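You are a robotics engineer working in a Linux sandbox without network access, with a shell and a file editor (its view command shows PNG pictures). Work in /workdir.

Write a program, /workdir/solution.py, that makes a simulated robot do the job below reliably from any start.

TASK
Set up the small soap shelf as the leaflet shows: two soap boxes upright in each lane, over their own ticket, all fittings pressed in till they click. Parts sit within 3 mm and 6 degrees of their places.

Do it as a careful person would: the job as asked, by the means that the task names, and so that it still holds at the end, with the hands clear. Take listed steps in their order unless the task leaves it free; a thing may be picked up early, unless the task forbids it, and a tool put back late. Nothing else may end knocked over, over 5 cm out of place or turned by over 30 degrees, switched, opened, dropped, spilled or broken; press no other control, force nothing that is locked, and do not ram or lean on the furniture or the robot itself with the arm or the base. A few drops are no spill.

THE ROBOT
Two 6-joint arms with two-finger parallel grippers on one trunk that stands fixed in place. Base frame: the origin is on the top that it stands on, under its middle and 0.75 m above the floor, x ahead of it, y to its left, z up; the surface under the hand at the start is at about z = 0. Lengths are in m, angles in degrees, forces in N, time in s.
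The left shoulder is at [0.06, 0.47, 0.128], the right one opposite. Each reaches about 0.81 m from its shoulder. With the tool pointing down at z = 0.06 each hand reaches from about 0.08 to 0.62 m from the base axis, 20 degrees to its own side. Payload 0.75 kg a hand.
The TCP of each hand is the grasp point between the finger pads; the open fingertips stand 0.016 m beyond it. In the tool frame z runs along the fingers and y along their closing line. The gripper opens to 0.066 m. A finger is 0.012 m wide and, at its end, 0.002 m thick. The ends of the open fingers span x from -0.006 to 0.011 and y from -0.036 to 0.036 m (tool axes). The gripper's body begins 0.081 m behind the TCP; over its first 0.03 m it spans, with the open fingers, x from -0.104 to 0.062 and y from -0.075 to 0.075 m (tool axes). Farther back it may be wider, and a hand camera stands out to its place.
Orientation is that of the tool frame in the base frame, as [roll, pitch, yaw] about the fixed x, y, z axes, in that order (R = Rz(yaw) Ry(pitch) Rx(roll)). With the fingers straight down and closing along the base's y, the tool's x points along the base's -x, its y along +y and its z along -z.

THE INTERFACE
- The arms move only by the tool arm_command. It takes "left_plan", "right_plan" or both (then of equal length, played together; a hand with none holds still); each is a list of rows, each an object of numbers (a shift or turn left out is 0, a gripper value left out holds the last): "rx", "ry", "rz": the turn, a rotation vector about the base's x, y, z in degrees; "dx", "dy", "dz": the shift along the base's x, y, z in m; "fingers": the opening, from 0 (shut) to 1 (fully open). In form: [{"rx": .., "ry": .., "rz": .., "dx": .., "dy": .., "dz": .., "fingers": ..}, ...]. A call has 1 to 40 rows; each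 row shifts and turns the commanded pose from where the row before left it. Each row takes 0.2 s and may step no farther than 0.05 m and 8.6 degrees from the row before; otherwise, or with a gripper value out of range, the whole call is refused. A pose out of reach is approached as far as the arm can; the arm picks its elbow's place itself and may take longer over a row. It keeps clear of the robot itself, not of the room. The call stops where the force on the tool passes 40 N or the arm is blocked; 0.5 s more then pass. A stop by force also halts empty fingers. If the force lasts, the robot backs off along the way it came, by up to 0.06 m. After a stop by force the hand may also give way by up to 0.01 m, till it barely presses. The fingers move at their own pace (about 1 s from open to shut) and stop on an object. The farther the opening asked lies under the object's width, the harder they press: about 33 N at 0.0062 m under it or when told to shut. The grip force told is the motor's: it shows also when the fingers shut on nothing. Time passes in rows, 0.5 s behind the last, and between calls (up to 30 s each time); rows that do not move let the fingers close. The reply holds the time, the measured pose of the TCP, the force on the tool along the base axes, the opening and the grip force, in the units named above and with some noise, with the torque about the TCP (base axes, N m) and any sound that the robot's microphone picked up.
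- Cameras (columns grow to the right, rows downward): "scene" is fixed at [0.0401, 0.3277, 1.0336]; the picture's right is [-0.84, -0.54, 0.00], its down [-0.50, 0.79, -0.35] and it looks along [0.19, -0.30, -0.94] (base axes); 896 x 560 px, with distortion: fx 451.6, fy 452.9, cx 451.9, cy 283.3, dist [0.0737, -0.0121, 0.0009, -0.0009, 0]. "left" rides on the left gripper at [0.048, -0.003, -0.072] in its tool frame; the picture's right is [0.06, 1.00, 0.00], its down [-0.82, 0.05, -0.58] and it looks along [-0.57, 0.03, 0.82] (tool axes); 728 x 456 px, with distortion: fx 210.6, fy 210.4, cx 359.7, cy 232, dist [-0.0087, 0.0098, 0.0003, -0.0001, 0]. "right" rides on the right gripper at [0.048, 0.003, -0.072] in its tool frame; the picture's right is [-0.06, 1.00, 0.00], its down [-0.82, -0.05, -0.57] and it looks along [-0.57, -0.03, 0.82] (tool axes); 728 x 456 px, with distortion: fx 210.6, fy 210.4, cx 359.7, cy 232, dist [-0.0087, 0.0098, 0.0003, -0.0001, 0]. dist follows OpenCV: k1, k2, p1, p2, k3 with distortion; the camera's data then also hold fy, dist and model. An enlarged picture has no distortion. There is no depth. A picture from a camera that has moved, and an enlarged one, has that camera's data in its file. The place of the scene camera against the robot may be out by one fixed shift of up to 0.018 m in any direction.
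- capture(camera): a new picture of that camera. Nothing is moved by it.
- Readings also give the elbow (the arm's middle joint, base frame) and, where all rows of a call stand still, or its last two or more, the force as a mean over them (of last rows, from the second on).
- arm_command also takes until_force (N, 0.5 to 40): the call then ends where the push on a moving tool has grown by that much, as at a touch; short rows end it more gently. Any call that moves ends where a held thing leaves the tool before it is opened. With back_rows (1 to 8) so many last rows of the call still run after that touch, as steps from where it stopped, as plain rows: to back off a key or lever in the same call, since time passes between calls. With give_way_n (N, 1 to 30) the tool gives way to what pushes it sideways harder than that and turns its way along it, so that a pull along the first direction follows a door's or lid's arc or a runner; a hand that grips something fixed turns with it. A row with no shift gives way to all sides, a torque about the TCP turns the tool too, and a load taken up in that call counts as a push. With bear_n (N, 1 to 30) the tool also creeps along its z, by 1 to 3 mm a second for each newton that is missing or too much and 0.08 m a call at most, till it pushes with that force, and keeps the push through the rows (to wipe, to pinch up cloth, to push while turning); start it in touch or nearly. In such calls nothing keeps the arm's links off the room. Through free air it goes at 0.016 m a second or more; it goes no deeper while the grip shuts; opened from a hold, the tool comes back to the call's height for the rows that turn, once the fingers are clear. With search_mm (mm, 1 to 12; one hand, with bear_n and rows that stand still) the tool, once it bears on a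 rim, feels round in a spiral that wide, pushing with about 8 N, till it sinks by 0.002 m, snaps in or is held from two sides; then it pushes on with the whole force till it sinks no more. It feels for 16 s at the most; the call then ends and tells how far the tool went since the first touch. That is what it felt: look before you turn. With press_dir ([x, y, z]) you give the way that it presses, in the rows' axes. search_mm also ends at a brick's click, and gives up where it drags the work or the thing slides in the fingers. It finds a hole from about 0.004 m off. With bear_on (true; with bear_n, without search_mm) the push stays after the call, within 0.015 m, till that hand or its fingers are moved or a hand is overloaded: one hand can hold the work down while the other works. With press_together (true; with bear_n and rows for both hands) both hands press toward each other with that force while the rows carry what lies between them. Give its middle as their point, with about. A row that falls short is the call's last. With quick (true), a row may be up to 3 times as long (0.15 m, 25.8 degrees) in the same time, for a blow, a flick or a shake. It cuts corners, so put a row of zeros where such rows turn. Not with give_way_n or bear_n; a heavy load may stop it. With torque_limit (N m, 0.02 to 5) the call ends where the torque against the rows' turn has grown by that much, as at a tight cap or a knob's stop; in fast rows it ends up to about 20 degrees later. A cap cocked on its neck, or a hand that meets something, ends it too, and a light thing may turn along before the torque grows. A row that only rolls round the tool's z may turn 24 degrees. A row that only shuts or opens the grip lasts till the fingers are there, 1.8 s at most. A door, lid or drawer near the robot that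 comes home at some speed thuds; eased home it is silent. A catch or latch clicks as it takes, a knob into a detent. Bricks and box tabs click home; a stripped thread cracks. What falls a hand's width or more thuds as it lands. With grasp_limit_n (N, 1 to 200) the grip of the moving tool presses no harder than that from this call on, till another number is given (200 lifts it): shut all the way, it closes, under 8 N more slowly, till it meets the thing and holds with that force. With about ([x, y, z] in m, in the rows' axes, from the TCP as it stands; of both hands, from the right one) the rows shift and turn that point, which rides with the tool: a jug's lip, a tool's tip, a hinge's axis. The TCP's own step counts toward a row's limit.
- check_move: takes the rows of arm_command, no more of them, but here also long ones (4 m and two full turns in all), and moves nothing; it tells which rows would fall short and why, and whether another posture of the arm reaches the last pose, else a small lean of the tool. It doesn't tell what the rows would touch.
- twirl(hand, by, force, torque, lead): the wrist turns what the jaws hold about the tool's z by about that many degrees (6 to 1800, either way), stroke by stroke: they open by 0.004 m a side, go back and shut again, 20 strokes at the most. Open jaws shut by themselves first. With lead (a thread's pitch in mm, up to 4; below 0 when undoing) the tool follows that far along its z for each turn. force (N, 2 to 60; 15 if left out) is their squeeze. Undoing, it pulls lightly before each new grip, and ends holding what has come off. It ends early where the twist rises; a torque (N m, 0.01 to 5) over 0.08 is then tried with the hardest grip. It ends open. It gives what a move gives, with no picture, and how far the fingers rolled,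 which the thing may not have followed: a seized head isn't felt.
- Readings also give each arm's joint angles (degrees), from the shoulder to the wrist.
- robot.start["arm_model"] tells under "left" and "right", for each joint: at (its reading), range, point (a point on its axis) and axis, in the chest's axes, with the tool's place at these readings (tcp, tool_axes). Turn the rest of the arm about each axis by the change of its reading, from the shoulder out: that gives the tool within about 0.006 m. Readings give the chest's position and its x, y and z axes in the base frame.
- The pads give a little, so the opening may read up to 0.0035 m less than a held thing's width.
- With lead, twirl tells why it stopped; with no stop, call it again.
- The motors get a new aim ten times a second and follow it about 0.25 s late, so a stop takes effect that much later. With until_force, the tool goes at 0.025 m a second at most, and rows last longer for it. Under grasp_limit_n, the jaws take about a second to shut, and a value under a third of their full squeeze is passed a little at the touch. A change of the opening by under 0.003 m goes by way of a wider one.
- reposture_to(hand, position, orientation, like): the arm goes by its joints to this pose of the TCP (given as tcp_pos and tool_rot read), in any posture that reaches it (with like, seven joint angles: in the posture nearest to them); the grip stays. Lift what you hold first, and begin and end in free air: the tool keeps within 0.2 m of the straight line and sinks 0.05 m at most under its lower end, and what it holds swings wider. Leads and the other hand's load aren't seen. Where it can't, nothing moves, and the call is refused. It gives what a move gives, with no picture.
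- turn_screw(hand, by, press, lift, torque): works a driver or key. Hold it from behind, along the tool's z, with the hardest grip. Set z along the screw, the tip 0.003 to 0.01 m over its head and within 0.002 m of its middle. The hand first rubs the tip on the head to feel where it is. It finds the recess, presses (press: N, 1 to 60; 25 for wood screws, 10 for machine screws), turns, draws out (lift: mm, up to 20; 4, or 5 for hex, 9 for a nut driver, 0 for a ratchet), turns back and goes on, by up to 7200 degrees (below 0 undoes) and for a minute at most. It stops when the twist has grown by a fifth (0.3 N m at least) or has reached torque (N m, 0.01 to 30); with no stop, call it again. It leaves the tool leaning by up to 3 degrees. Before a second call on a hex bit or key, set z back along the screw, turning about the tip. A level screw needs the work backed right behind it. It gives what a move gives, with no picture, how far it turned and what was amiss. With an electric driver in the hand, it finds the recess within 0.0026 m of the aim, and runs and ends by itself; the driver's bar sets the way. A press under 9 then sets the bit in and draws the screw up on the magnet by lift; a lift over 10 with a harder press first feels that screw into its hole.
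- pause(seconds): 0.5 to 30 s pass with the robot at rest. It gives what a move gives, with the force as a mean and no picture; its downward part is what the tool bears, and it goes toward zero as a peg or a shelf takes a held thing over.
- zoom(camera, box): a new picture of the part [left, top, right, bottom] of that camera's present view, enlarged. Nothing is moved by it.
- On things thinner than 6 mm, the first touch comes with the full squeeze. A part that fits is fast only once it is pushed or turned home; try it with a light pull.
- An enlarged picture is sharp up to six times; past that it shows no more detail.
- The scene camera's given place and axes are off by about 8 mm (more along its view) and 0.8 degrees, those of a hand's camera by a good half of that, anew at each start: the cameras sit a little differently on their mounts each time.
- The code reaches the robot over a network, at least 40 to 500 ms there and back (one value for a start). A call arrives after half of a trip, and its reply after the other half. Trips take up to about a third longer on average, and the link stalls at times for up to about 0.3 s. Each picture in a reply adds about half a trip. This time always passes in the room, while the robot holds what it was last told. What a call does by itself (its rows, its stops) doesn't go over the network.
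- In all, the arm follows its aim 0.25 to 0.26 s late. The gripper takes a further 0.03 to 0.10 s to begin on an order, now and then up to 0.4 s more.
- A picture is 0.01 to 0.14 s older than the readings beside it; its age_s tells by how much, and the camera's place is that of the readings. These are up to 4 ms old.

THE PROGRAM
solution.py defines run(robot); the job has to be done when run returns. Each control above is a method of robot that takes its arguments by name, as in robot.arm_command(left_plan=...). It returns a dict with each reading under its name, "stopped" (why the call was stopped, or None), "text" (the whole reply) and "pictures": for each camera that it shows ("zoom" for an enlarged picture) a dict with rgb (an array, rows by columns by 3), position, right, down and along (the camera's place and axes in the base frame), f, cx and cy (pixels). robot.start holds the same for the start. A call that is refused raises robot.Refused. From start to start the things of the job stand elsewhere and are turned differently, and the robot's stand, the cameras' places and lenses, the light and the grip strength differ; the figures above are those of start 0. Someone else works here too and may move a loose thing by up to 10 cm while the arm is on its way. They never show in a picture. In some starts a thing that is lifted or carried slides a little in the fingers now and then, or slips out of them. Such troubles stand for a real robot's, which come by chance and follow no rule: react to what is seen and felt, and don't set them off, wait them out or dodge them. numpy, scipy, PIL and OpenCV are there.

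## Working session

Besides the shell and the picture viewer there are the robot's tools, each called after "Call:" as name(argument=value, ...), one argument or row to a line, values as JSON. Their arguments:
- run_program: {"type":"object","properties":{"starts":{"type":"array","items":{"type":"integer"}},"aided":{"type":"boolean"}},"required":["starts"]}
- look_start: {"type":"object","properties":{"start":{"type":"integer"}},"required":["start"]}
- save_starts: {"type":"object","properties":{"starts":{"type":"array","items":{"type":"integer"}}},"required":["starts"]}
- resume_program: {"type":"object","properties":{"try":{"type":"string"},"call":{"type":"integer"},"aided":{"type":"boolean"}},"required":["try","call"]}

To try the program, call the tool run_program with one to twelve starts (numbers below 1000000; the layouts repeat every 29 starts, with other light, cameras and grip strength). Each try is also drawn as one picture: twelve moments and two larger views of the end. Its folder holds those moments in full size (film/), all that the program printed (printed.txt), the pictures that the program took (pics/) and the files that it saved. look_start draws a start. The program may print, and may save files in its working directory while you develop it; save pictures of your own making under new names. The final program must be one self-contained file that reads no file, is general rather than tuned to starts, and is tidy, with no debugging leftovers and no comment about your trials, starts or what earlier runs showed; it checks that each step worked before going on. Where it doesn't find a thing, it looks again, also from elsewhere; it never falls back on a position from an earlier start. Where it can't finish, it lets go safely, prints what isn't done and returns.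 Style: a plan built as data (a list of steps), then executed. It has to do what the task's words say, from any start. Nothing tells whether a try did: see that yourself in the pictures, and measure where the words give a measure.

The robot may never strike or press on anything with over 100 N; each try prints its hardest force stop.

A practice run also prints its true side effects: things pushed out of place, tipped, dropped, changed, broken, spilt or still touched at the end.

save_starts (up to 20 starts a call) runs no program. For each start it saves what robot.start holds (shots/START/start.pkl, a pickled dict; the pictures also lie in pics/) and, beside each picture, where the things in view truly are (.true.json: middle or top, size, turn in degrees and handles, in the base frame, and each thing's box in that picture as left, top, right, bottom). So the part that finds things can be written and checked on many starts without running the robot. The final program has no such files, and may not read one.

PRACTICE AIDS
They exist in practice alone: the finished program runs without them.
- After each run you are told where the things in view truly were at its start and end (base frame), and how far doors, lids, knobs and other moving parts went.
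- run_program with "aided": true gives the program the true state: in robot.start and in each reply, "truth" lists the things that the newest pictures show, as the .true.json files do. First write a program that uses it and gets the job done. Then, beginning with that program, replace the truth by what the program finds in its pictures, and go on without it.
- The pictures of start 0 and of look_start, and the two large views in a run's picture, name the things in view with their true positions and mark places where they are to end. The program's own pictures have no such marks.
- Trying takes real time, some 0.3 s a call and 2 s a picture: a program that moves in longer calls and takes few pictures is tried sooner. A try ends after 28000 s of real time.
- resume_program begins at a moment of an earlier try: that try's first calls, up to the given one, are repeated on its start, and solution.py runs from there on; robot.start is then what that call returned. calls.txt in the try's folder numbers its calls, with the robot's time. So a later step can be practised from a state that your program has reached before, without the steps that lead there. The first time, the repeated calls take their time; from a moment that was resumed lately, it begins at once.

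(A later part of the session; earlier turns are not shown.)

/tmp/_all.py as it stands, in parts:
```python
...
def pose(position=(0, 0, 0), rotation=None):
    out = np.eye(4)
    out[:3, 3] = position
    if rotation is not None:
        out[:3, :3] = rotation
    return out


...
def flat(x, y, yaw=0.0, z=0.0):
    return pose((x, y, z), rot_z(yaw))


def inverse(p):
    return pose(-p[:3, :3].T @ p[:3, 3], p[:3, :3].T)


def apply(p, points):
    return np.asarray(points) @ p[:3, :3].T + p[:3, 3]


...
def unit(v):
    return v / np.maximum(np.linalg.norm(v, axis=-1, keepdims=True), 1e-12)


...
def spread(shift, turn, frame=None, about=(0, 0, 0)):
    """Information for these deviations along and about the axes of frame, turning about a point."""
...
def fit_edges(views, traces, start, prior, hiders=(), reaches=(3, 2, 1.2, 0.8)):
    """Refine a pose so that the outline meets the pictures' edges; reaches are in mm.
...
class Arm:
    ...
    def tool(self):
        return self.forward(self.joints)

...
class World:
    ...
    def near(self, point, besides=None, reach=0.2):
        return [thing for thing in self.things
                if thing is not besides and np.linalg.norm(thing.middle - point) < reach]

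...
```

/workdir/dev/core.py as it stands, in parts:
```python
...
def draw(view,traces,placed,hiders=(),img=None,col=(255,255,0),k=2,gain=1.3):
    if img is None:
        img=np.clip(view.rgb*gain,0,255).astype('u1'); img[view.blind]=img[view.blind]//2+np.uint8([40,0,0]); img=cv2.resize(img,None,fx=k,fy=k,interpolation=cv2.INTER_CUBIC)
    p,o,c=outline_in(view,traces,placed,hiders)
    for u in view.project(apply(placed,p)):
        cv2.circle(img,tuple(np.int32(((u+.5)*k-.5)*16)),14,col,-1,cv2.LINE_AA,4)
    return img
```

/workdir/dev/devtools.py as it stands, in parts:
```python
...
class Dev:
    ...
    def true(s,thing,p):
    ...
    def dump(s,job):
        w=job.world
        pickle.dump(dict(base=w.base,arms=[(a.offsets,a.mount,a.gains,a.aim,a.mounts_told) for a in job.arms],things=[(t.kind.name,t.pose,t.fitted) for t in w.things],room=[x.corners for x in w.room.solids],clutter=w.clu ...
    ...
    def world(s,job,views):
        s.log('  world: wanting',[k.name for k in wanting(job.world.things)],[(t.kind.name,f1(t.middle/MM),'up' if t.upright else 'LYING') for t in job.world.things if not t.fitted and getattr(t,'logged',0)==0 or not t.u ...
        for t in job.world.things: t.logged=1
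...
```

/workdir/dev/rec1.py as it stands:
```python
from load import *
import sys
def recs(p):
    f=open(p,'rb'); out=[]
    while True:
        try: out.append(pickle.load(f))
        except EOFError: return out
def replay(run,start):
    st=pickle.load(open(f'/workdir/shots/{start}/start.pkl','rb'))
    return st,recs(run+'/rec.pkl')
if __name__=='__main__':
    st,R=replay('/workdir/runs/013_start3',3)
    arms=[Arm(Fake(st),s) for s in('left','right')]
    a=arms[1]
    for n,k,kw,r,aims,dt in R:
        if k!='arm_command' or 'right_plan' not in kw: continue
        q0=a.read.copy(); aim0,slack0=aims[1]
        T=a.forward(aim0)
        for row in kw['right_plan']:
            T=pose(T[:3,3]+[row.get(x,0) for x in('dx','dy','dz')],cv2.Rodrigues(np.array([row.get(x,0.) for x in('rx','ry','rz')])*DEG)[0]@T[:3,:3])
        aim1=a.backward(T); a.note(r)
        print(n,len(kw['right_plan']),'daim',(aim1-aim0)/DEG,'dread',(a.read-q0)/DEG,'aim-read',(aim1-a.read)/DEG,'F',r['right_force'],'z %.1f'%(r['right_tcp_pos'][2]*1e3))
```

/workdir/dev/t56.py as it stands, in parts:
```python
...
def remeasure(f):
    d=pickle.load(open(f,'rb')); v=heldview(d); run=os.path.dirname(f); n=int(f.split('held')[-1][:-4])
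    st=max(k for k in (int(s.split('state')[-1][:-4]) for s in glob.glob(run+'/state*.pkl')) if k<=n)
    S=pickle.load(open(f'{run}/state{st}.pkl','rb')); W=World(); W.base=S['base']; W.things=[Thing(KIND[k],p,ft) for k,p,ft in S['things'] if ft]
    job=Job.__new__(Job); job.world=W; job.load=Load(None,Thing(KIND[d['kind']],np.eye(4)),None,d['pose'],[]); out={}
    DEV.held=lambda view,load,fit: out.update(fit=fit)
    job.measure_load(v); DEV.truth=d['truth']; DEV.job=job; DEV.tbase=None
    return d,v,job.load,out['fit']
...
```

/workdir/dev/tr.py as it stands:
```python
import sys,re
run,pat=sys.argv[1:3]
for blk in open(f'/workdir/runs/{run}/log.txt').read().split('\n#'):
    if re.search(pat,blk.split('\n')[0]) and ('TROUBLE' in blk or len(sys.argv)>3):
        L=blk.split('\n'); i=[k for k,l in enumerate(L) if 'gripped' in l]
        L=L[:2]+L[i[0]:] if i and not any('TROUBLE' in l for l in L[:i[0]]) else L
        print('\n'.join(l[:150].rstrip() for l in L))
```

```bash
cd /workdir/dev; python3 - <<'E'
from w import *
for run,side,a,b in(('043_start60','left',491,500),('043_start64','right',558,569)):
  for n,k,kw,r,aims,dt in recs(f'../runs/{run}/rec.pkl'):
    if a<=n<=b: print(n,r[side+'_joint angles'],r[side+'_force'],r[side+'_moment'],r[side+'_tcp_pos'],r[side+'_tool_rot'],len(kw[side+'_plan']))
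E
```

```text
491 [77.5, 23.8, 0.0, 85.4, -0.4, 48.4, 10.6] [0.1, 0.0, 1.5] [0.1, 0.04, -0.01] [0.1764, -0.0522, 0.0947] [-176.1, 22.1, 113.7] 6
492 [77.5, 23.6, 0.0, 88.5, 0.0, 46.1, 10.9] [1.4, -6.7, -0.9] [0.13, -0.03, -0.03] [0.1738, -0.0445, 0.0807] [-175.7, 21.4, 114.2] 2
493 [77.7, 23.0, 0.0, 90.3, -0.6, 43.6, 11.3] [0.3, -0.9, 4.0] [0.38, 0.12, 0.01] [0.1733, -0.0438, 0.0785] [-175.7, 22.8, 114.2] 3
494 [77.6, 22.9, 0.0, 90.7, 0.0, 43.3, 10.8] [1.6, -4.4, 0.3] [0.0, -0.07, -0.02] [0.1729, -0.0426, 0.0767] [-175.4, 22.6, 114.2] 3
495 [77.6, 22.9, 0.0, 91.0, 0.1, 43.1, 10.7] [1.5, -7.1, 1.9] [-0.26, -0.04, 0.01] [0.1725, -0.0418, 0.0756] [-175.4, 22.6, 114.2] 3
496 [77.6, 22.9, 0.0, 91.2, 0.2, 43.5, 10.9] [1.9, -11.0, 5.8] [-0.06, -0.08, -0.02] [0.1722, -0.0398, 0.074] [-175.4, 22.0, 114.3] 3
497 [77.5, 22.9, 0.0, 91.2, 0.4, 43.5, 10.8] [3.7, -9.0, 10.6] [-0.25, -0.18, -0.01] [0.1721, -0.0397, 0.0739] [-175.2, 22.0, 114.4] 3
498 [77.6, 22.9, 0.0, 91.2, 0.3, 43.5, 11.0] [3.8, -14.2, 14.0] [-0.36, -0.18, -0.04] [0.1718, -0.0393, 0.0738] [-175.2, 21.9, 114.6] 3
499 [77.6, 22.8, 0.0, 91.3, 0.4, 44.0, 10.9] [3.1, -15.3, 19.2] [-0.32, -0.15, -0.17] [0.1708, -0.0375, 0.0739] [-175.2, 21.5, 114.5] 3
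500 [77.4, 22.7, 0.0, 91.3, 0.8, 44.1, 10.2] [-0.2, 0.6, 6.8] [0.17, -0.06, -0.08] [0.171, -0.0371, 0.0742] [-175.1, 21.4, 114.3] 4
558 [51.9, 46.6, 0.0, 45.3, -15.2, 79.0, 52.7] [0.4, 0.7, 2.0] [0.1, -0.13, 0.03] [0.4647, -0.0367, 0.0906] [-177.7, 17.5, -178.7] 2
559 [52.6, 45.1, 0.0, 50.6, -15.6, 75.6, 54.2] [6.7, 8.5, 0.2] [-0.1, 0.11, -0.06] [0.4558, -0.0375, 0.077] [-177.5, 17.5, -178.5] 3
560 [52.6, 44.7, 0.0, 52.6, -15.7, 73.3, 54.9] [4.2, 7.4, -0.1] [-0.13, 0.09, -0.01] [0.4562, -0.0371, 0.0714] [-178.2, 18.0, -178.7] 3
561 [52.3, 44.5, 0.0, 53.5, -15.0, 72.4, 55.0] [5.9, 7.0, 0.6] [0.11, -0.24, 0.04] [0.4563, -0.038, 0.0676] [-178.8, 17.5, -179.2] 3
562 [52.1, 44.4, 0.0, 53.8, -14.5, 72.2, 55.0] [6.1, 2.8, 3.1] [0.25, -0.45, 0.04] [0.4565, -0.0387, 0.0674] [-179.2, 17.2, -179.5] 3
563 [51.8, 44.3, 0.0, 53.8, -13.7, 72.3, 54.8] [6.5, 1.9, 3.9] [0.23, -0.43, 0.08] [0.4562, -0.039, 0.0671] [-179.7, 16.5, -179.9] 3
564 [51.8, 44.3, 0.0, 53.8, -13.4, 72.3, 54.8] [13.6, 10.2, 9.9] [0.11, -0.3, 0.06] [0.4557, -0.0389, 0.0672] [-179.8, 16.3, -180.0] 3
565 [51.5, 44.3, 0.0, 53.8, -12.4, 72.4, 54.6] [12.3, 6.9, 14.2] [0.27, -0.46, 0.12] [0.4552, -0.0394, 0.0669] [179.6, 15.5, 179.6] 3
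566 [51.5, 44.2, 0.0, 53.8, -12.2, 72.5, 54.6] [14.3, 8.8, 16.3] [0.3, -0.46, 0.17] [0.4542, -0.0392, 0.0668] [179.6, 15.3, 179.5] 3
567 [51.3, 44.1, 0.0, 53.9, -11.3, 72.5, 54.5] [16.4, 9.6, 20.8] [0.3, -0.4, 0.14] [0.4531, -0.0395, 0.0665] [179.1, 14.5, 179.1] 3
568 [51.3, 44.1, 0.0, 54.2, -10.9, 72.6, 54.6] [19.4, 13.1, 22.4] [0.04, -0.22, 0.06] [0.4512, -0.0395, 0.0649] [179.0, 14.0, 178.9] 3
569 [51.3, 44.0, 0.0, 54.2, -11.0, 72.6, 54.4] [-0.7, -0.6, 4.8] [0.05, 0.09, 0.07] [0.4513, -0.0399, 0.0654] [179.1, 14.1, 179.1] 5
```

```bash
cd /workdir/dev; python3 tr.py 043_start63 'divider|ticket' | grep -v "^    at" | cut -c1-150; python3 t56.py ../runs/043_start63/held{127,138,146,155,629,636,731,741}.pkl
```

```text
3 call 116 t=256 the divider at 42, 14 mm on the base left final from [561.4 396.0 23.0] tips (0, 0, 18) slant 10/10
  seen 0.90 215 [0.8 0.2 -0.1 -0.2 -0.2 -0.5] | true-mine [-0.7 0.6 0.1] yaw 0.4 tilt 0 vs 0.3
  gripped 1.8 of 3 F 33.3
  held 0.83 137 [0.8 0.0 -0.2 0.6 -0.7 -0.4] open 1.8 | true-mine [-0.8 -0.8 -4.7] yaw 0.0 tilt 1 vs 1.9
  base 0.72 535 [0.1 -0.3 -1.3 0.1 -0.1 -0.0]
  TROUBLE at call 134: the divider has met the rim of its slot; open 1.8 tips [390.5 8.9 38.0]
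  held 0.67 84 [0.5 -0.0 0.0 0.3 -0.1 -0.7] open 1.8 | true-mine [-1.4 -0.9 -4.9] yaw 0.9 tilt 3 vs 0.2
  base 0.72 554 [0.1 -0.3 -1.2 0.1 -0.1 -0.0]
  TROUBLE at call 142: the divider has met the rim of its slot; open 1.8 tips [391.0 6.6 41.7]
  held 0.80 135 [-0.3 0.7 -0.1 1.3 0.0 0.4] open 1.8 | true-mine [-1.3 -0.8 -5.0] yaw 0.8 tilt 1 vs 1.4
  base 0.73 533 [0.1 -0.3 -1.0 0.1 -0.1 -0.0]
  TROUBLE at call 151: the divider has met the rim of its slot; open 1.8 tips [391.7 6.7 41.7]
  held 0.68 85 [1.1 1.6 0.1 2.1 -1.1 -0.5] open 1.8 | true-mine [-1.2 -1.3 -4.3] yaw 0.6 tilt 1 vs 2.0
  base 0.72 538 [0.3 -0.4 -1.3 0.1 -0.1 -0.0]
  TROUBLE at call 161: the divider has met the rim of its slot; open 1.8 tips [392.2 5.9 41.5]
  held 0.88 147 [-0.9 0.6 -0.6 2.0 0.8 0.9] open 1.8 | true-mine [-0.1 -0.3 -5.5] yaw 0.1 tilt 1 vs 2.4
    >> call 171 arm_command stopped in row 1 (left hand): the force on the tool passed its limit at 41 N (the readings
  TROUBLE at call 171: stopped in row 1 (left hand): the force on the tool passed its limit at 41 N (the readings are from after the stop); open 1.8 t
  held 0.89 149 [-0.0 0.2 -0.5 1.2 -0.0 -0.0] open 1.8 | true-mine [0.3 0.1 -4.2] yaw 0.0 tilt 1 vs 1.6
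24 call 619 t=1140 the lavender ticket at -84, -64.7 mm on the base left final from [140.0 -60.0 15.5] tips (0, 1, 12) slant 0/0
  seen 0.80 98 [1.4 -1.1 -0.3 -0.1 -0.0 -0.4] | true-mine [1.0 2.2 0.8] yaw 0.3 tilt 0 vs 0.1
  gripped 52.9 of 54 F 32.6
  held 0.53 28 [-0.7 -1.0 -0.5 -0.6 0.3 -0.1] open 52.9 | true-mine [0.9 1.7 -4.1] yaw -0.1 tilt 1 vs 0.7
  base 0.77 458 [0.0 -0.1 -0.5 0.1 0.0 -0.0]
  TROUBLE at call 632: the lavender ticket has met the rim of its slot; open 52.9 tips [313.4 134.3 35.2]
  held 0.74 40 [-0.2 -0.7 -0.3 -0.4 0.1 0.0] open 52.9 | true-mine [0.7 2.2 -3.8] yaw -0.6 tilt 1 vs 0.3
  base 0.73 449 [0.2 0.0 -0.5 0.1 -0.0 -0.0]
  TROUBLE at call 639: the lavender ticket has met the rim of its slot; open 52.9 tips [315.8 133.7 35.6]
  held 0.81 44 [-0.1 -0.3 -0.1 -0.2 0.1 -0.1] open 52.9 | true-mine [0.8 2.2 -3.0] yaw 0.1 tilt 2 vs 0.3
  base 0.75 475 [0.0 -0.1 -0.5 0.0 0.0 0.0]
  TROUBLE at call 646: the lavender ticket has met the rim of its slot; open 52.9 tips [314.3 134.3 34.7]
  held 0.80 44 [0.0 -0.3 -0.1 -0.2 -0.1 0.1] open 52.9 | true-mine [1.0 2.7 -2.6] yaw 0.2 tilt 3 vs 0.4
  base 0.75 467 [0.1 0.0 -0.5 0.1 0.1 0.0]
  TROUBLE at call 653: the lavender ticket has met the rim of its slot; open 52.9 tips [315.1 133.8 35.0]
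  held 0.87 75 [-0.1 0.2 -0.4 1.3 0.1 0.0] open 52.9 | true-mine [1.0 3.1 -2.8] yaw 0.2 tilt 3 vs 1.2
28 call 719 t=1303 the orange ticket at 84, -64.7 mm on the base right final from [570.1 -251.2 15.5] tips (0, 1, 12) slant 5/5
  seen 0.99 121 [-2.6 -1.5 -0.6 -0.1 -0.0 -0.9] | far
  gripped 52.9 of 54 F 32.9
  held 0.84 41 [-0.6 1.0 0.2 0.5 0.4 0.1] open 52.9 | far
  base 0.79 474 [0.4 -0.3 -1.0 -0.1 0.0 0.2]
  TROUBLE at call 737: the orange ticket has met the rim of its slot; open 52.9 tips [311.3 -32.1 34.2]
  held 0.85 41 [-0.1 0.7 0.2 0.4 0.1 0.0] open 52.9 | far
  base 0.80 493 [0.1 -0.6 -1.0 -0.1 0.1 0.2]
  TROUBLE at call 746: the orange ticket has met the rim of its slot; open 52.9 tips [311.0 -31.3 33.5]
  held 0.85 41 [-0.0 0.1 0.0 0.1 0.0 -0.0] open 52.9 | far
  base 0.81 491 [0.0 -0.5 -0.9 -0.1 0.1 0.2]
  TROUBLE at call 758: the orange ticket has met the rim of its slot; open 52.9 tips [311.8 -31.5 33.8]
  held 0.87 41 [-0.0 0.2 0.1 0.1 0.0 -0.1] open 52.9 | far
  base 0.79 456 [0.2 -0.3 -0.9 -0.1 0.1 0.2]
  TROUBLE at call 767: the orange ticket has met the rim of its slot; open 52.9 tips [311.9 -31.3 33.7]
  held 0.91 74 [0.1 0.4 -0.8 3.4 -0.1 -0.0] open 52.9 | far
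043_start63/held138.pkl divider 0.67 84 [0.4 -0.0 0.0 0.2 -0.1 -0.7]  | true-mine [-1.4 -0.9 -4.9] yaw 0.8 tilt 3 vs 0.2
043_start63/held155.pkl divider 0.68 85 [1.1 1.6 0.1 2.1 -1.1 -0.5]  | true-mine [-1.2 -1.3 -4.3] yaw 0.6 tilt 1 vs 2.0
```

```bash
cd /workdir; cat src/c_vision.py
```

```text
# ---------------------------------------------------------------- pictures

NEAREST = 55 * MM           # what is nearer to a camera is no use for measuring
TABLE = (-0.15, -0.09)
HUES = {"blue": (137, 28, 0.08), "lavender": (65, 28, 0.15), "red": (-2, 20, 0.2),
        "orange": (-51, 14, 0.2), "yellow": (-78, 5, 0.28), "olive": (-100, 10, 0.18)}


class View:
    """A picture without distortion, with the pose of the camera that took it."""

    def __init__(self, picture, balance=(1, 1, 1)):
        rgb = np.ascontiguousarray(picture["rgb"])
        self.focal = np.array([picture["f"], picture.get("fy", picture["f"])], float)
        self.centre = np.array([picture["cx"], picture["cy"]], float) - 0.5
        if "dist" in picture:
            lens = np.c_[np.diag(np.r_[self.focal, 1])[:, :2], np.r_[self.centre, 1]]
            rgb = cv2.undistort(rgb, lens, np.array(picture["dist"], float))
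        self.raw, self.balance = rgb, np.float32(balance)
        self.size = np.array(rgb.shape[1::-1])
        axes = np.array([picture[k] for k in ("right", "down", "along")], float).T
        self.pose = pose(picture["position"], Rotation.from_matrix(axes).as_matrix())
        self.blind = self.empty

    @property
    def empty(self):
        return ~self.raw.any(2)

    @property
    @functools.lru_cache(8)
    def rgb(self):
        return cv2.GaussianBlur(self.raw.astype(np.float32), (0, 0), 0.6) * self.balance

    def pixels(self, points):
        """Where points given in the camera's frame show."""
        return points[..., :2] / np.maximum(points[..., 2:], 0.005) * self.focal + self.centre

    def project(self, points):
        return self.pixels(apply(inverse(self.pose), points))

    def rays(self, pixels):
        xy = (np.asarray(pixels, float) - self.centre) / self.focal
        return np.concatenate([xy, np.ones(xy.shape[:-1] + (1,))], -1) @ self.pose[:3, :3].T

    def ground(self, pixels, height=0.0):
        """The points at some height that show at these pixels."""
        rays = self.rays(pixels)
        return self.pose[:3, 3] + rays * (height - self.pose[2, 3]) / np.minimum(rays[..., 2:], -0.02)

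    def sees(self, pixels):
        inside = ((pixels > 2) & (pixels < self.size - 3)).all(-1)
        return inside & ~pick_pixels(self.blind, pixels)

    def paint(self, bodies, corner=(0, 0), size=None, scale=1.0):
        """The silhouette of some placed shapes, as a mask of the picture or of a window in it."""
        mask = np.zeros((self.size if size is None else size)[::-1], np.uint8)
        for shape, placed in bodies:
            to_camera = inverse(self.pose) @ placed
            for solid in shape.solids:
                corners = ahead(apply(to_camera, solid.corners))
                if len(corners):
                    spots = (self.pixels(corners) + 0.5 - corner) * scale - 0.5
                    cv2.fillConvexPoly(mask, cv2.convexHull(np.int32(spots * 16)), 1, shift=4)
        return mask

    @functools.lru_cache(16)
    def map(self, colour):
        return likeness(self.rgb, colour)

    @functools.lru_cache(200)
    def packed_mask(self, colour):
        return np.packbits(coloured(self.rgb, colour))

    def mask(self, colour):
        return np.unpackbits(self.packed_mask(colour), count=self.blind.size).reshape(self.blind.shape) > self.blind


def ahead(corners, near=0.01):
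    """The corners of a convex solid, cut off just in front of the camera."""
    front, back = corners[corners[:, 2] > near], corners[corners[:, 2] <= near]
    if not len(back):
        return front
    share = (front[:, None, 2:] - near) / (front[:, None, 2:] - back[:, 2:])
    return np.vstack([front, (front[:, None] + (back - front[:, None]) * share).reshape(-1, 3)])


def pick_pixels(image, pixels):
    at = np.clip(np.rint(pixels), 0, np.array(image.shape[1::-1]) - 1).astype(int)
    return image[at[..., 1], at[..., 0]]


def sample(image, pixels):
    return cv2.remap(image, pixels.astype(np.float32), None, cv2.INTER_LINEAR,
                     borderMode=cv2.BORDER_REPLICATE)


def chroma(rgb):
    """Red and blue against green, which shade leaves alone."""
    level = np.log(rgb + np.float32(4))
    return level[..., 0] - level[..., 1], level[..., 2] - level[..., 1]


def white_balance(rgb):
    """Gains that give the table, which fills much of the picture, its own colour."""
    red, blue = chroma(rgb.astype(np.float32))
    table = (rgb[..., 1] > 50) & (abs(red + 0.22) < 0.16) & (abs(blue + 0.12) < 0.16)
    if table.mean() < 0.03:
        return np.ones(3)
    return np.exp([TABLE[0] - np.median(red[table]), 0, TABLE[1] - np.median(blue[table])])


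def likeness(rgb, colour):
    """A map that is higher on things of this colour than on what lies round them."""
    level = np.log(rgb.sum(2) + 15)
    if colour == "bright":
        return level * 1.2
    red, blue = chroma(rgb)
    if colour == "white":
        return level * 1.2 + np.clip(red + 0.5 * blue, -0.3, 0) * 4
    hue, half, least = HUES[colour]
    turned = (red + 0.07 + 1j * (blue + 0.05)) * np.complex64(np.exp(-1j * hue * DEG))
    strong = np.clip(turned.real / least - 1, 0, 1)
    aside = np.abs(turned.imag) - turned.real * np.float32(np.tan(half * DEG))
    return strong * np.clip(1 - aside / 0.05, 0, 1) * np.clip((rgb.max(2) - 18) / 15, 0, 1)


def coloured(rgb, colour):
    """The pixels that have this colour."""
    if colour in HUES:
        return likeness(rgb, colour) > 0.4
    red, blue = chroma(rgb)
    if colour == "table":
        return (red < -0.075) & (red > -0.33) & (abs(blue - 0.6 * red) < 0.075)
    return (abs(red) < 0.07) & (abs(blue + 0.07) < 0.075) & (rgb[..., 1] > 75)


def grown(mask, pixels):
    return cv2.dilate(np.uint8(mask), np.ones((2 * pixels + 1,) * 2, np.uint8)) > 0


# ---------------------------------------------------------------- fitting shapes to edges

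@dataclass
class Fit:
    pose: np.ndarray          # of the thing, in the frame of the view's pose
    support: float            # share of its visible outline that was found
    count: int                # outline points found
    weight: np.ndarray        # information about a twist in the thing's own frame


def outline_in(view, traces, placed, hiders):
    """The visible outline: points and outward directions in the thing's frame, and their colours.

    Other things hide it where they stand in front, or behind it in its own colour."""
    eye = apply(inverse(placed), view.pose[:3, 3])
    found = [(point, out, np.full(len(point), colour)) for point, out, colour in traces(eye)]
    point, out, colour = (np.concatenate(column) for column in zip(*found))
    world = apply(placed, point)
    keep = view.sees(view.project(world)) & (np.linalg.norm(point - eye, axis=1) > NEAREST)
    for other in hiders:
        back = inverse(other.pose)
        origin = apply(back, view.pose[:3, 3])
        rays = apply(back, world[keep]) - origin
        begins = other.kind.shape.entry(origin, rays, 0.7 * MM)
        keep[keep] = np.where(colour[keep] == other.kind.colour, np.isinf(begins),
                              begins > 1 - 1.5 * MM / np.linalg.norm(rays, axis=1))
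    return point[keep], out[keep], colour[keep]


def image_normals(view, to_camera, point, out):
    """Pixels of outline points, the edge's unit normal there and pixels per metre along it."""
    at = apply(to_camera, point)
    plane = unit(np.cross(at, np.cross(out @ to_camera[:3, :3].T, at)))
    normal = unit(plane[:, :2] / view.focal)
    return view.pixels(at), normal, view.focal[0] / np.maximum(at[:, 2], 0.01)


def find_edges(view, pixels, normal, colours, reach):
    """How far along each normal the colour falls off, and whether it clearly does."""
    steps = np.arange(-reach - 2.5, reach + 2.6, 0.5)
    line = pixels[:, None] + normal[:, None] * steps[:, None]
    side = normal[:, None, ::-1] * [1, -1]
    fall = np.zeros((len(pixels), len(steps) - 4))
    for colour in set(colours):
        rows = colours == colour
        values = sum(sample(view.map(colour), line[rows] + k * side[rows]) for k in (-1, 0, 1)) / 3
        fall[rows] = values[:, :-4] - values[:, 4:]
    rgb = sum(sample(view.rgb, line + k * side) for k in (-1, 0, 1))
    contrast = np.linalg.norm(rgb[:, :-4] - rgb[:, 4:], axis=2)
    steps = steps[2:-2]
    peak = (fall >= np.roll(fall, 1, 1)) & (fall >= np.roll(fall, -1, 1)) & (np.abs(steps) <= reach)
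    merit = peak * np.minimum(fall, 0.5) * (1 - 0.6 * (steps / (reach + 1.5)) ** 2)
    merit *= view.sees(line[:, 2:-2])
    best = merit.argmax(1)
    rows = np.arange(len(best))
    clear = merit[rows, best] > 0.07
    near = np.abs(np.arange(len(steps)) - best[:, None]) <= 2
    best = np.clip((contrast * near * (fall > 0)).argmax(1), 1, len(steps) - 2)
    left, mid, right = (contrast[rows, best + k] for k in (-1, 0, 1))
    nudge = np.clip(0.5 * (left - right) / np.minimum(left - 2 * mid + right, -1e-6), -0.5, 0.5)
    return steps[best] + 0.5 * nudge, clear


def pixel_rates(view, to_camera, point, normal):
    """How far each point moves along its normal (pixels) for a twist in the thing's frame."""
    at = apply(to_camera, point)
    scaled = normal * view.focal / at[:, 2:]
    rate = np.c_[scaled, -(scaled * at[:, :2]).sum(1) / at[:, 2]] @ to_camera[:3, :3]
    return np.c_[rate, np.cross(point, rate)]


def spread(shift, turn, frame=None, about=(0, 0, 0)):
    """Information for these deviations along and about the axes of frame, turning about a point."""
    sigma = np.r_[np.broadcast_to(shift, 3), np.broadcast_to(turn, 3)]
    axes = np.eye(3) if frame is None else frame
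    change = np.kron(np.eye(2), axes)
    change[:3, 3:] = axes @ np.cross(np.eye(3), about).T
    return change.T @ np.diag(sigma ** -2.0) @ change


def edges_in(view, traces, placed, hiders, reach, swell):
    """Outline points, the edges that a picture has near them, and what is known of those."""
    point, out, colours = outline_in(view, traces, placed, hiders)
    if len(point) >= 12:
        pixels, normal, scale = image_normals(view, inverse(view.pose) @ placed, point, out)
        reach = float(np.ceil(np.clip(reach * MM * np.median(scale), 2, 40)))
        offset, clear = find_edges(view, pixels + normal * swell, normal, colours, reach)
        return view, point, pixels + normal * (offset[:, None] + swell), normal, clear, reach, scale


def fit_edges(views, traces, start, prior, hiders=(), reaches=(3, 2, 1.2, 0.8)):
    """Refine a pose so that the outline meets the pictures' edges; reaches are in mm.

    Blur and shade make a thing look a little larger or smaller all round, which is fitted too."""
    placed, swell = start, 0.0
    prior = np.pad(prior, (0, 1)) + np.diag([0] * 6 + [0.5 ** -2])
    for far in reaches:
        found = [edges for view in views if (edges := edges_in(view, traces, placed, hiders, far, swell))]
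        if not found:
            return Fit(start, 0.0, 0, np.zeros((6, 6)))
        for width in (1.5, 1.0, 0.7, 0.6):
            weight, pull, met = 0, prior @ np.r_[to_twist(inverse(placed) @ start), -swell], []
            for view, point, edge, normal, clear, reach, scale in found:
                to_camera = inverse(view.pose) @ placed
                error = ((edge - view.pixels(apply(to_camera, point))) * normal).sum(1) - swell
                trust = clear * np.maximum(1 - (error / (width * reach + 0.3)) ** 2, 0) ** 2 / (1 + 0.5 * reach) ** 2
                rates = np.c_[pixel_rates(view, to_camera, point, normal), np.ones(len(point))]
                weight, pull = weight + (rates.T * trust) @ rates, pull + (rates.T * trust) @ error
                met += list(clear & (np.abs(error) < np.maximum(1.0, 0.4 * MM * scale)))
            change = np.linalg.solve(weight + prior, pull)
            placed, swell = placed @ from_twist(change[:6]), swell + change[6]
    return Fit(placed, np.mean(met), sum(met), weight[:6, :6])


def slide_to_edges(views, traces, start, hiders=(), reach=20 * MM, turn=6 * DEG, step=1.5 * MM):
    """The level shift and turn of a pose that best lays its outline on the pictures' edges."""
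    probes = []
    for view in views:
        point, out, colours = outline_in(view, traces, start, hiders)
        every = len(point) * len(views) // 300 + 1
        for colour in set(colours[::every]):
            own = np.flatnonzero(colours[::every] == colour) * every
            _, normal, scale = image_normals(view, inverse(view.pose) @ start, point[own], out[own])
            probes.append((view, view.map(colour), apply(start, point[own]),
                           normal * np.maximum(1.5, 0.7 * step * scale)[:, None]))
    if not probes:
        return start
    points = np.vstack([probe[2] for probe in probes])
    pivot = points.mean(0)
    arm = np.linalg.norm(points - pivot, axis=1).max()
    steps = np.arange(-round(reach / step), round(reach / step) + 1) * step
    grid = np.array([(x, y, 0) for x in steps for y in steps if np.hypot(x, y) <= reach * 1.01])
    best = (-np.inf, start)
    for angle in np.linspace(-turn, turn, 2 * int(np.ceil(turn * arm / step / 1.5)) + 1):
        turned = pose(pivot, rot_z(angle)) @ pose(-pivot)
        score, shifts = np.zeros(len(grid)), grid @ rot_z(yaw_of(start) + angle).T
        for view, levels, world, across in probes:
            at = view.project(apply(turned, world)[None] + shifts[:, None])
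            fall = sample(levels, at - across) - sample(levels, at + across)
            score += (np.clip(fall, -0.6, 0.6) * view.sees(at)).sum(1)
        k = score.argmax()
        if score[k] > best[0]:
            best = (score[k], pose(shifts[k]) @ turned @ start)
    return best[1]
```

```bash
cd /workdir/dev; ls ../runs/*/held*.pkl | wc -l; cat > t76.py <<'E'
from t56 import *
ims=[]
for f in sys.argv[1:]:
    d,v,load,fit=remeasure(f)
    down=unit(v.tool[2,:3]*(-1,0,-1))*MM
    img=draw(v,load.thing.kind.traces,fit.pose)
    hid=DEV.job.world.near(v.tool[:3,3],load.thing,.3)
    for far in(0,2,4.5,7,9):
        held=pose(down*far)@d['pose']
        prior = spread(np.array((2, 0.7, 2)) * MM, np.array((1.5, 4, 1.5)) * DEG, held[:3, :3],apply(inverse(held), TIPS))
        g=fit_edges([v],load.thing.kind.traces,v.tool@held,prior,hid)
        print(f[-12:],far,round(g.support,2),g.count,f1(tw(v.tool@d['pose'],g.pose)),DEV.true(load.thing,g.pose))
        if far==4.5: img2=draw(v,load.thing.kind.traces,g.pose)
    c=lambda im:cv2.resize(im[int(im.shape[0]*.2):int(im.shape[0]*.85),int(im.shape[1]*.2):int(im.shape[1]*.8)],(640,434))
    ims.append(np.hstack([c(img),c(img2)]))
cv2.imwrite('/tmp/o.png',np.vstack(ims)[:,:,::-1])
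E
python3 t76.py ../runs/043_start63/held{127,629,731}.pkl
```

```text
1007
/held127.pkl 0 0.85 139 [0.6 0.0 -1.6 -1.8 -0.7 -0.2]  | true-mine [-0.7 -1.6 -3.4] yaw -0.2 tilt 1 vs 2.2
/held127.pkl 2 0.85 141 [0.6 -0.3 -3.2 -1.6 -0.8 -0.2]  | true-mine [-0.6 -1.2 -1.7] yaw -0.2 tilt 1 vs 2.1
/held127.pkl 4.5 0.91 148 [0.4 -1.1 -6.2 -1.4 -0.9 -0.3]  | true-mine [-0.3 -0.5 1.3] yaw -0.1 tilt 1 vs 2.1
/held127.pkl 7 0.9 146 [0.4 -1.1 -6.9 -1.0 -0.9 -0.3]  | true-mine [-0.3 -0.3 2.0] yaw -0.0 tilt 1 vs 2.0
/held127.pkl 9 0.91 148 [0.4 -1.2 -7.3 -0.9 -0.9 -0.4]  | true-mine [-0.3 -0.2 2.4] yaw -0.0 tilt 1 vs 2.0
/held629.pkl 0 0.67 36 [0.1 0.1 -3.7 -0.5 -0.2 -0.4]  | true-mine [0.2 0.6 -0.9] yaw 0.1 tilt 1 vs 0.6
/held629.pkl 2 0.69 37 [0.1 0.4 -4.4 -0.2 -0.1 -0.3]  | true-mine [0.2 0.4 -0.2] yaw 0.0 tilt 1 vs 0.4
/held629.pkl 4.5 0.81 44 [0.1 0.7 -5.2 0.4 -0.0 -0.3]  | true-mine [0.2 0.3 0.5] yaw 0.1 tilt 1 vs 0.4
/held629.pkl 7 0.76 42 [0.1 1.1 -6.0 1.2 0.1 -0.2]  | true-mine [0.2 0.1 1.4] yaw 0.0 tilt 1 vs 1.1
/held629.pkl 9 0.77 43 [0.0 1.4 -6.7 1.9 0.1 -0.3]  | true-mine [0.2 0.1 2.1] yaw 0.0 tilt 1 vs 1.8
/held731.pkl 0 1.0 48 [0.1 2.0 -2.0 0.8 -0.1 -0.2]  | far
/held731.pkl 2 1.0 50 [0.1 2.5 -3.1 1.2 -0.1 -0.2]  | far
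/held731.pkl 4.5 1.0 50 [0.1 2.9 -3.8 1.9 -0.0 -0.1]  | far
/held731.pkl 7 1.0 50 [0.0 3.3 -4.6 2.8 0.0 -0.1]  | far
/held731.pkl 9 0.2 11 [0.1 2.8 -8.6 2.1 -0.1 -0.1]  | far
```

View /tmp/o.png

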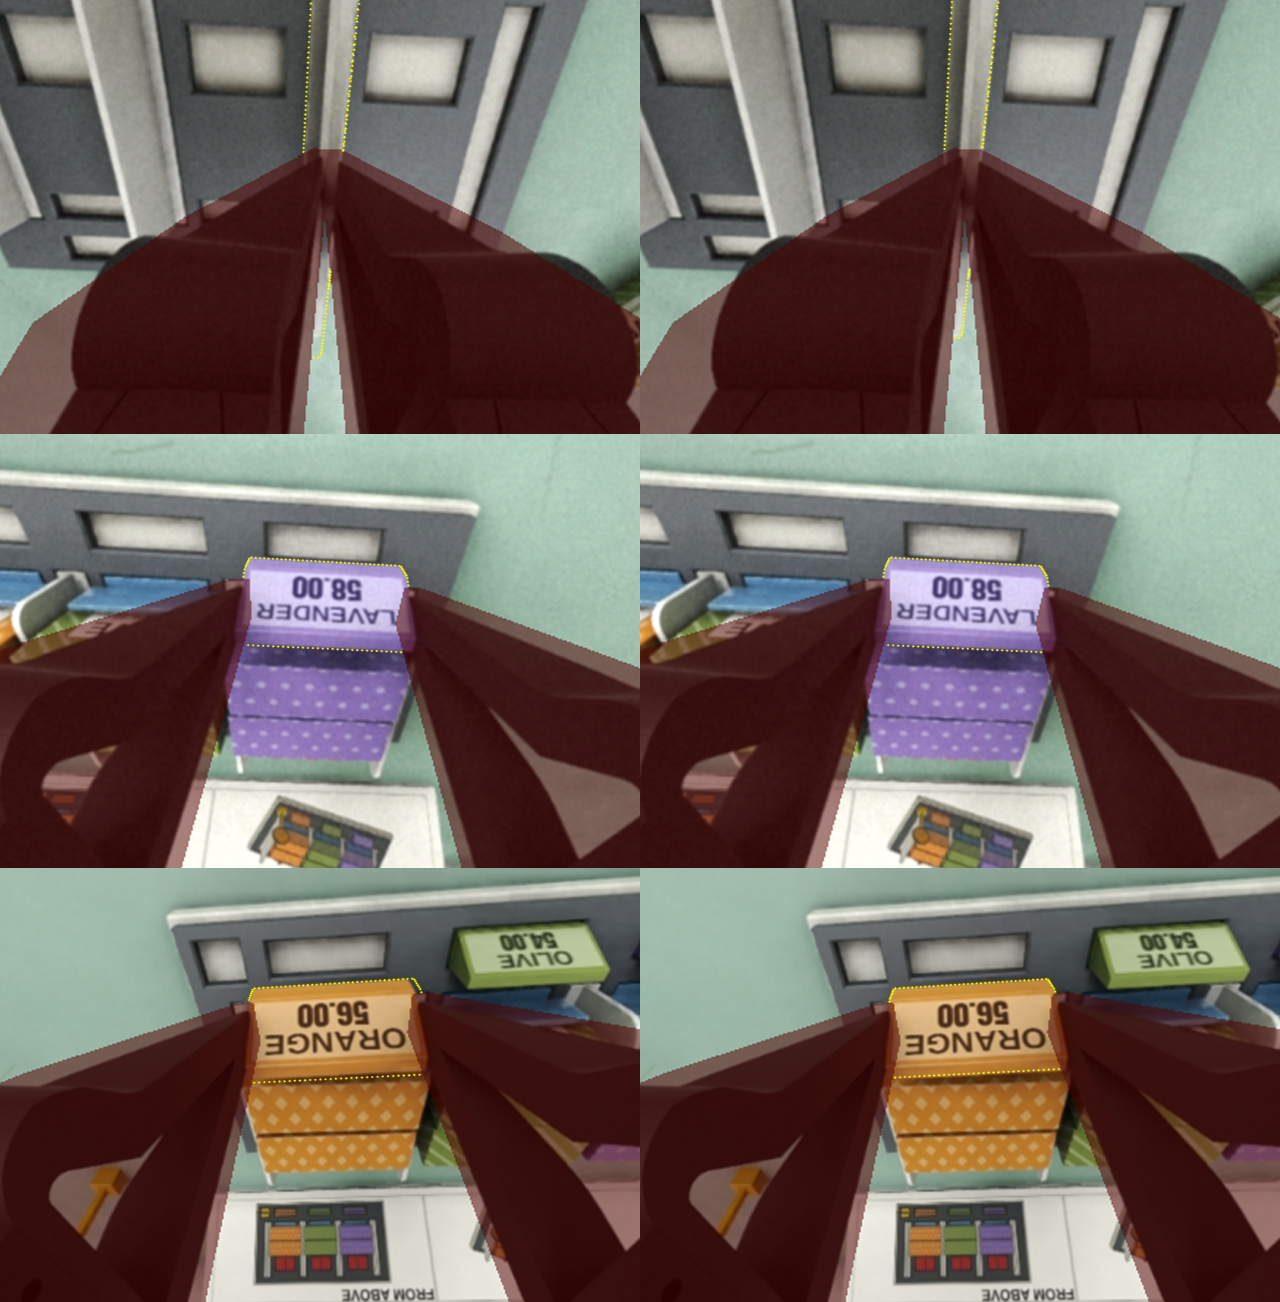

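```bash
cd /workdir/dev; nproc; cat > t77.py <<'E'
from t56 import *
from multiprocessing import Pool
def err(d,thing,p):
    T=d['truth']
    if not T: return None
    T=T['things'] if isinstance(T,dict) else T
    tb=[flat(*t['centre'][:2],t['yaw']*DEG) for t in T if 'base' in t['name']]
    if not tb: return None
    p=tb[0]@inverse(d['base'])@p; m=apply(p,thing.kind.shape.middle)
    T=[t for t in T if thing.kind.name.split()[-1] in t['name']]
    if not T: return None
    t=min(T,key=lambda t:np.linalg.norm(m-t['centre']))
    if np.linalg.norm(m-t['centre'])>.03: return None
    return (t['centre']-m)@p[:3,:3]/MM
def one(f):
    try: d,v,load,fit=remeasure(f)
    except Exception as e: return None
    if np.linalg.norm(v.tool[:2,3]-d['base'][:2,3])>.17: over=False
    else: over=True
    down=unit(v.tool[2,:3]*(-1,0,-1))*MM; hid=DEV.job.world.near(v.tool[:3,3],load.thing,.3); out=[]
    for far,sl,tu in((0,.9,2),(4.5,.9,2),(2.5,3,2),(9,.9,2)):
        held=pose(down*far)@d['pose']
        prior = spread(np.array((sl, 0.7, sl)) * MM, np.array((1.5, tu, 1.5)) * DEG, held[:3, :3],apply(inverse(held), TIPS))
        g=fit_edges([v],load.thing.kind.traces,v.tool@held,prior,hid)
        out.append((g.support,g.count,tw(v.tool@d['pose'],g.pose),err(d,load.thing,g.pose)))
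    return f,d['kind'],over,(fit.support,fit.count,tw(v.tool@d['pose'],fit.pose),err(d,load.thing,fit.pose)),out
if __name__=='__main__':
    with Pool(4) as p: R=[r for r in p.map(one,sorted(glob.glob('../runs/*/held*.pkl')),10) if r]
    pickle.dump(R,open('/tmp/held_eval.pkl','wb')); print(len(R))
E
OMP_NUM_THREADS=1 OPENBLAS_NUM_THREADS=1 timeout 570 python3 t77.py
```

```text
2
1007
```

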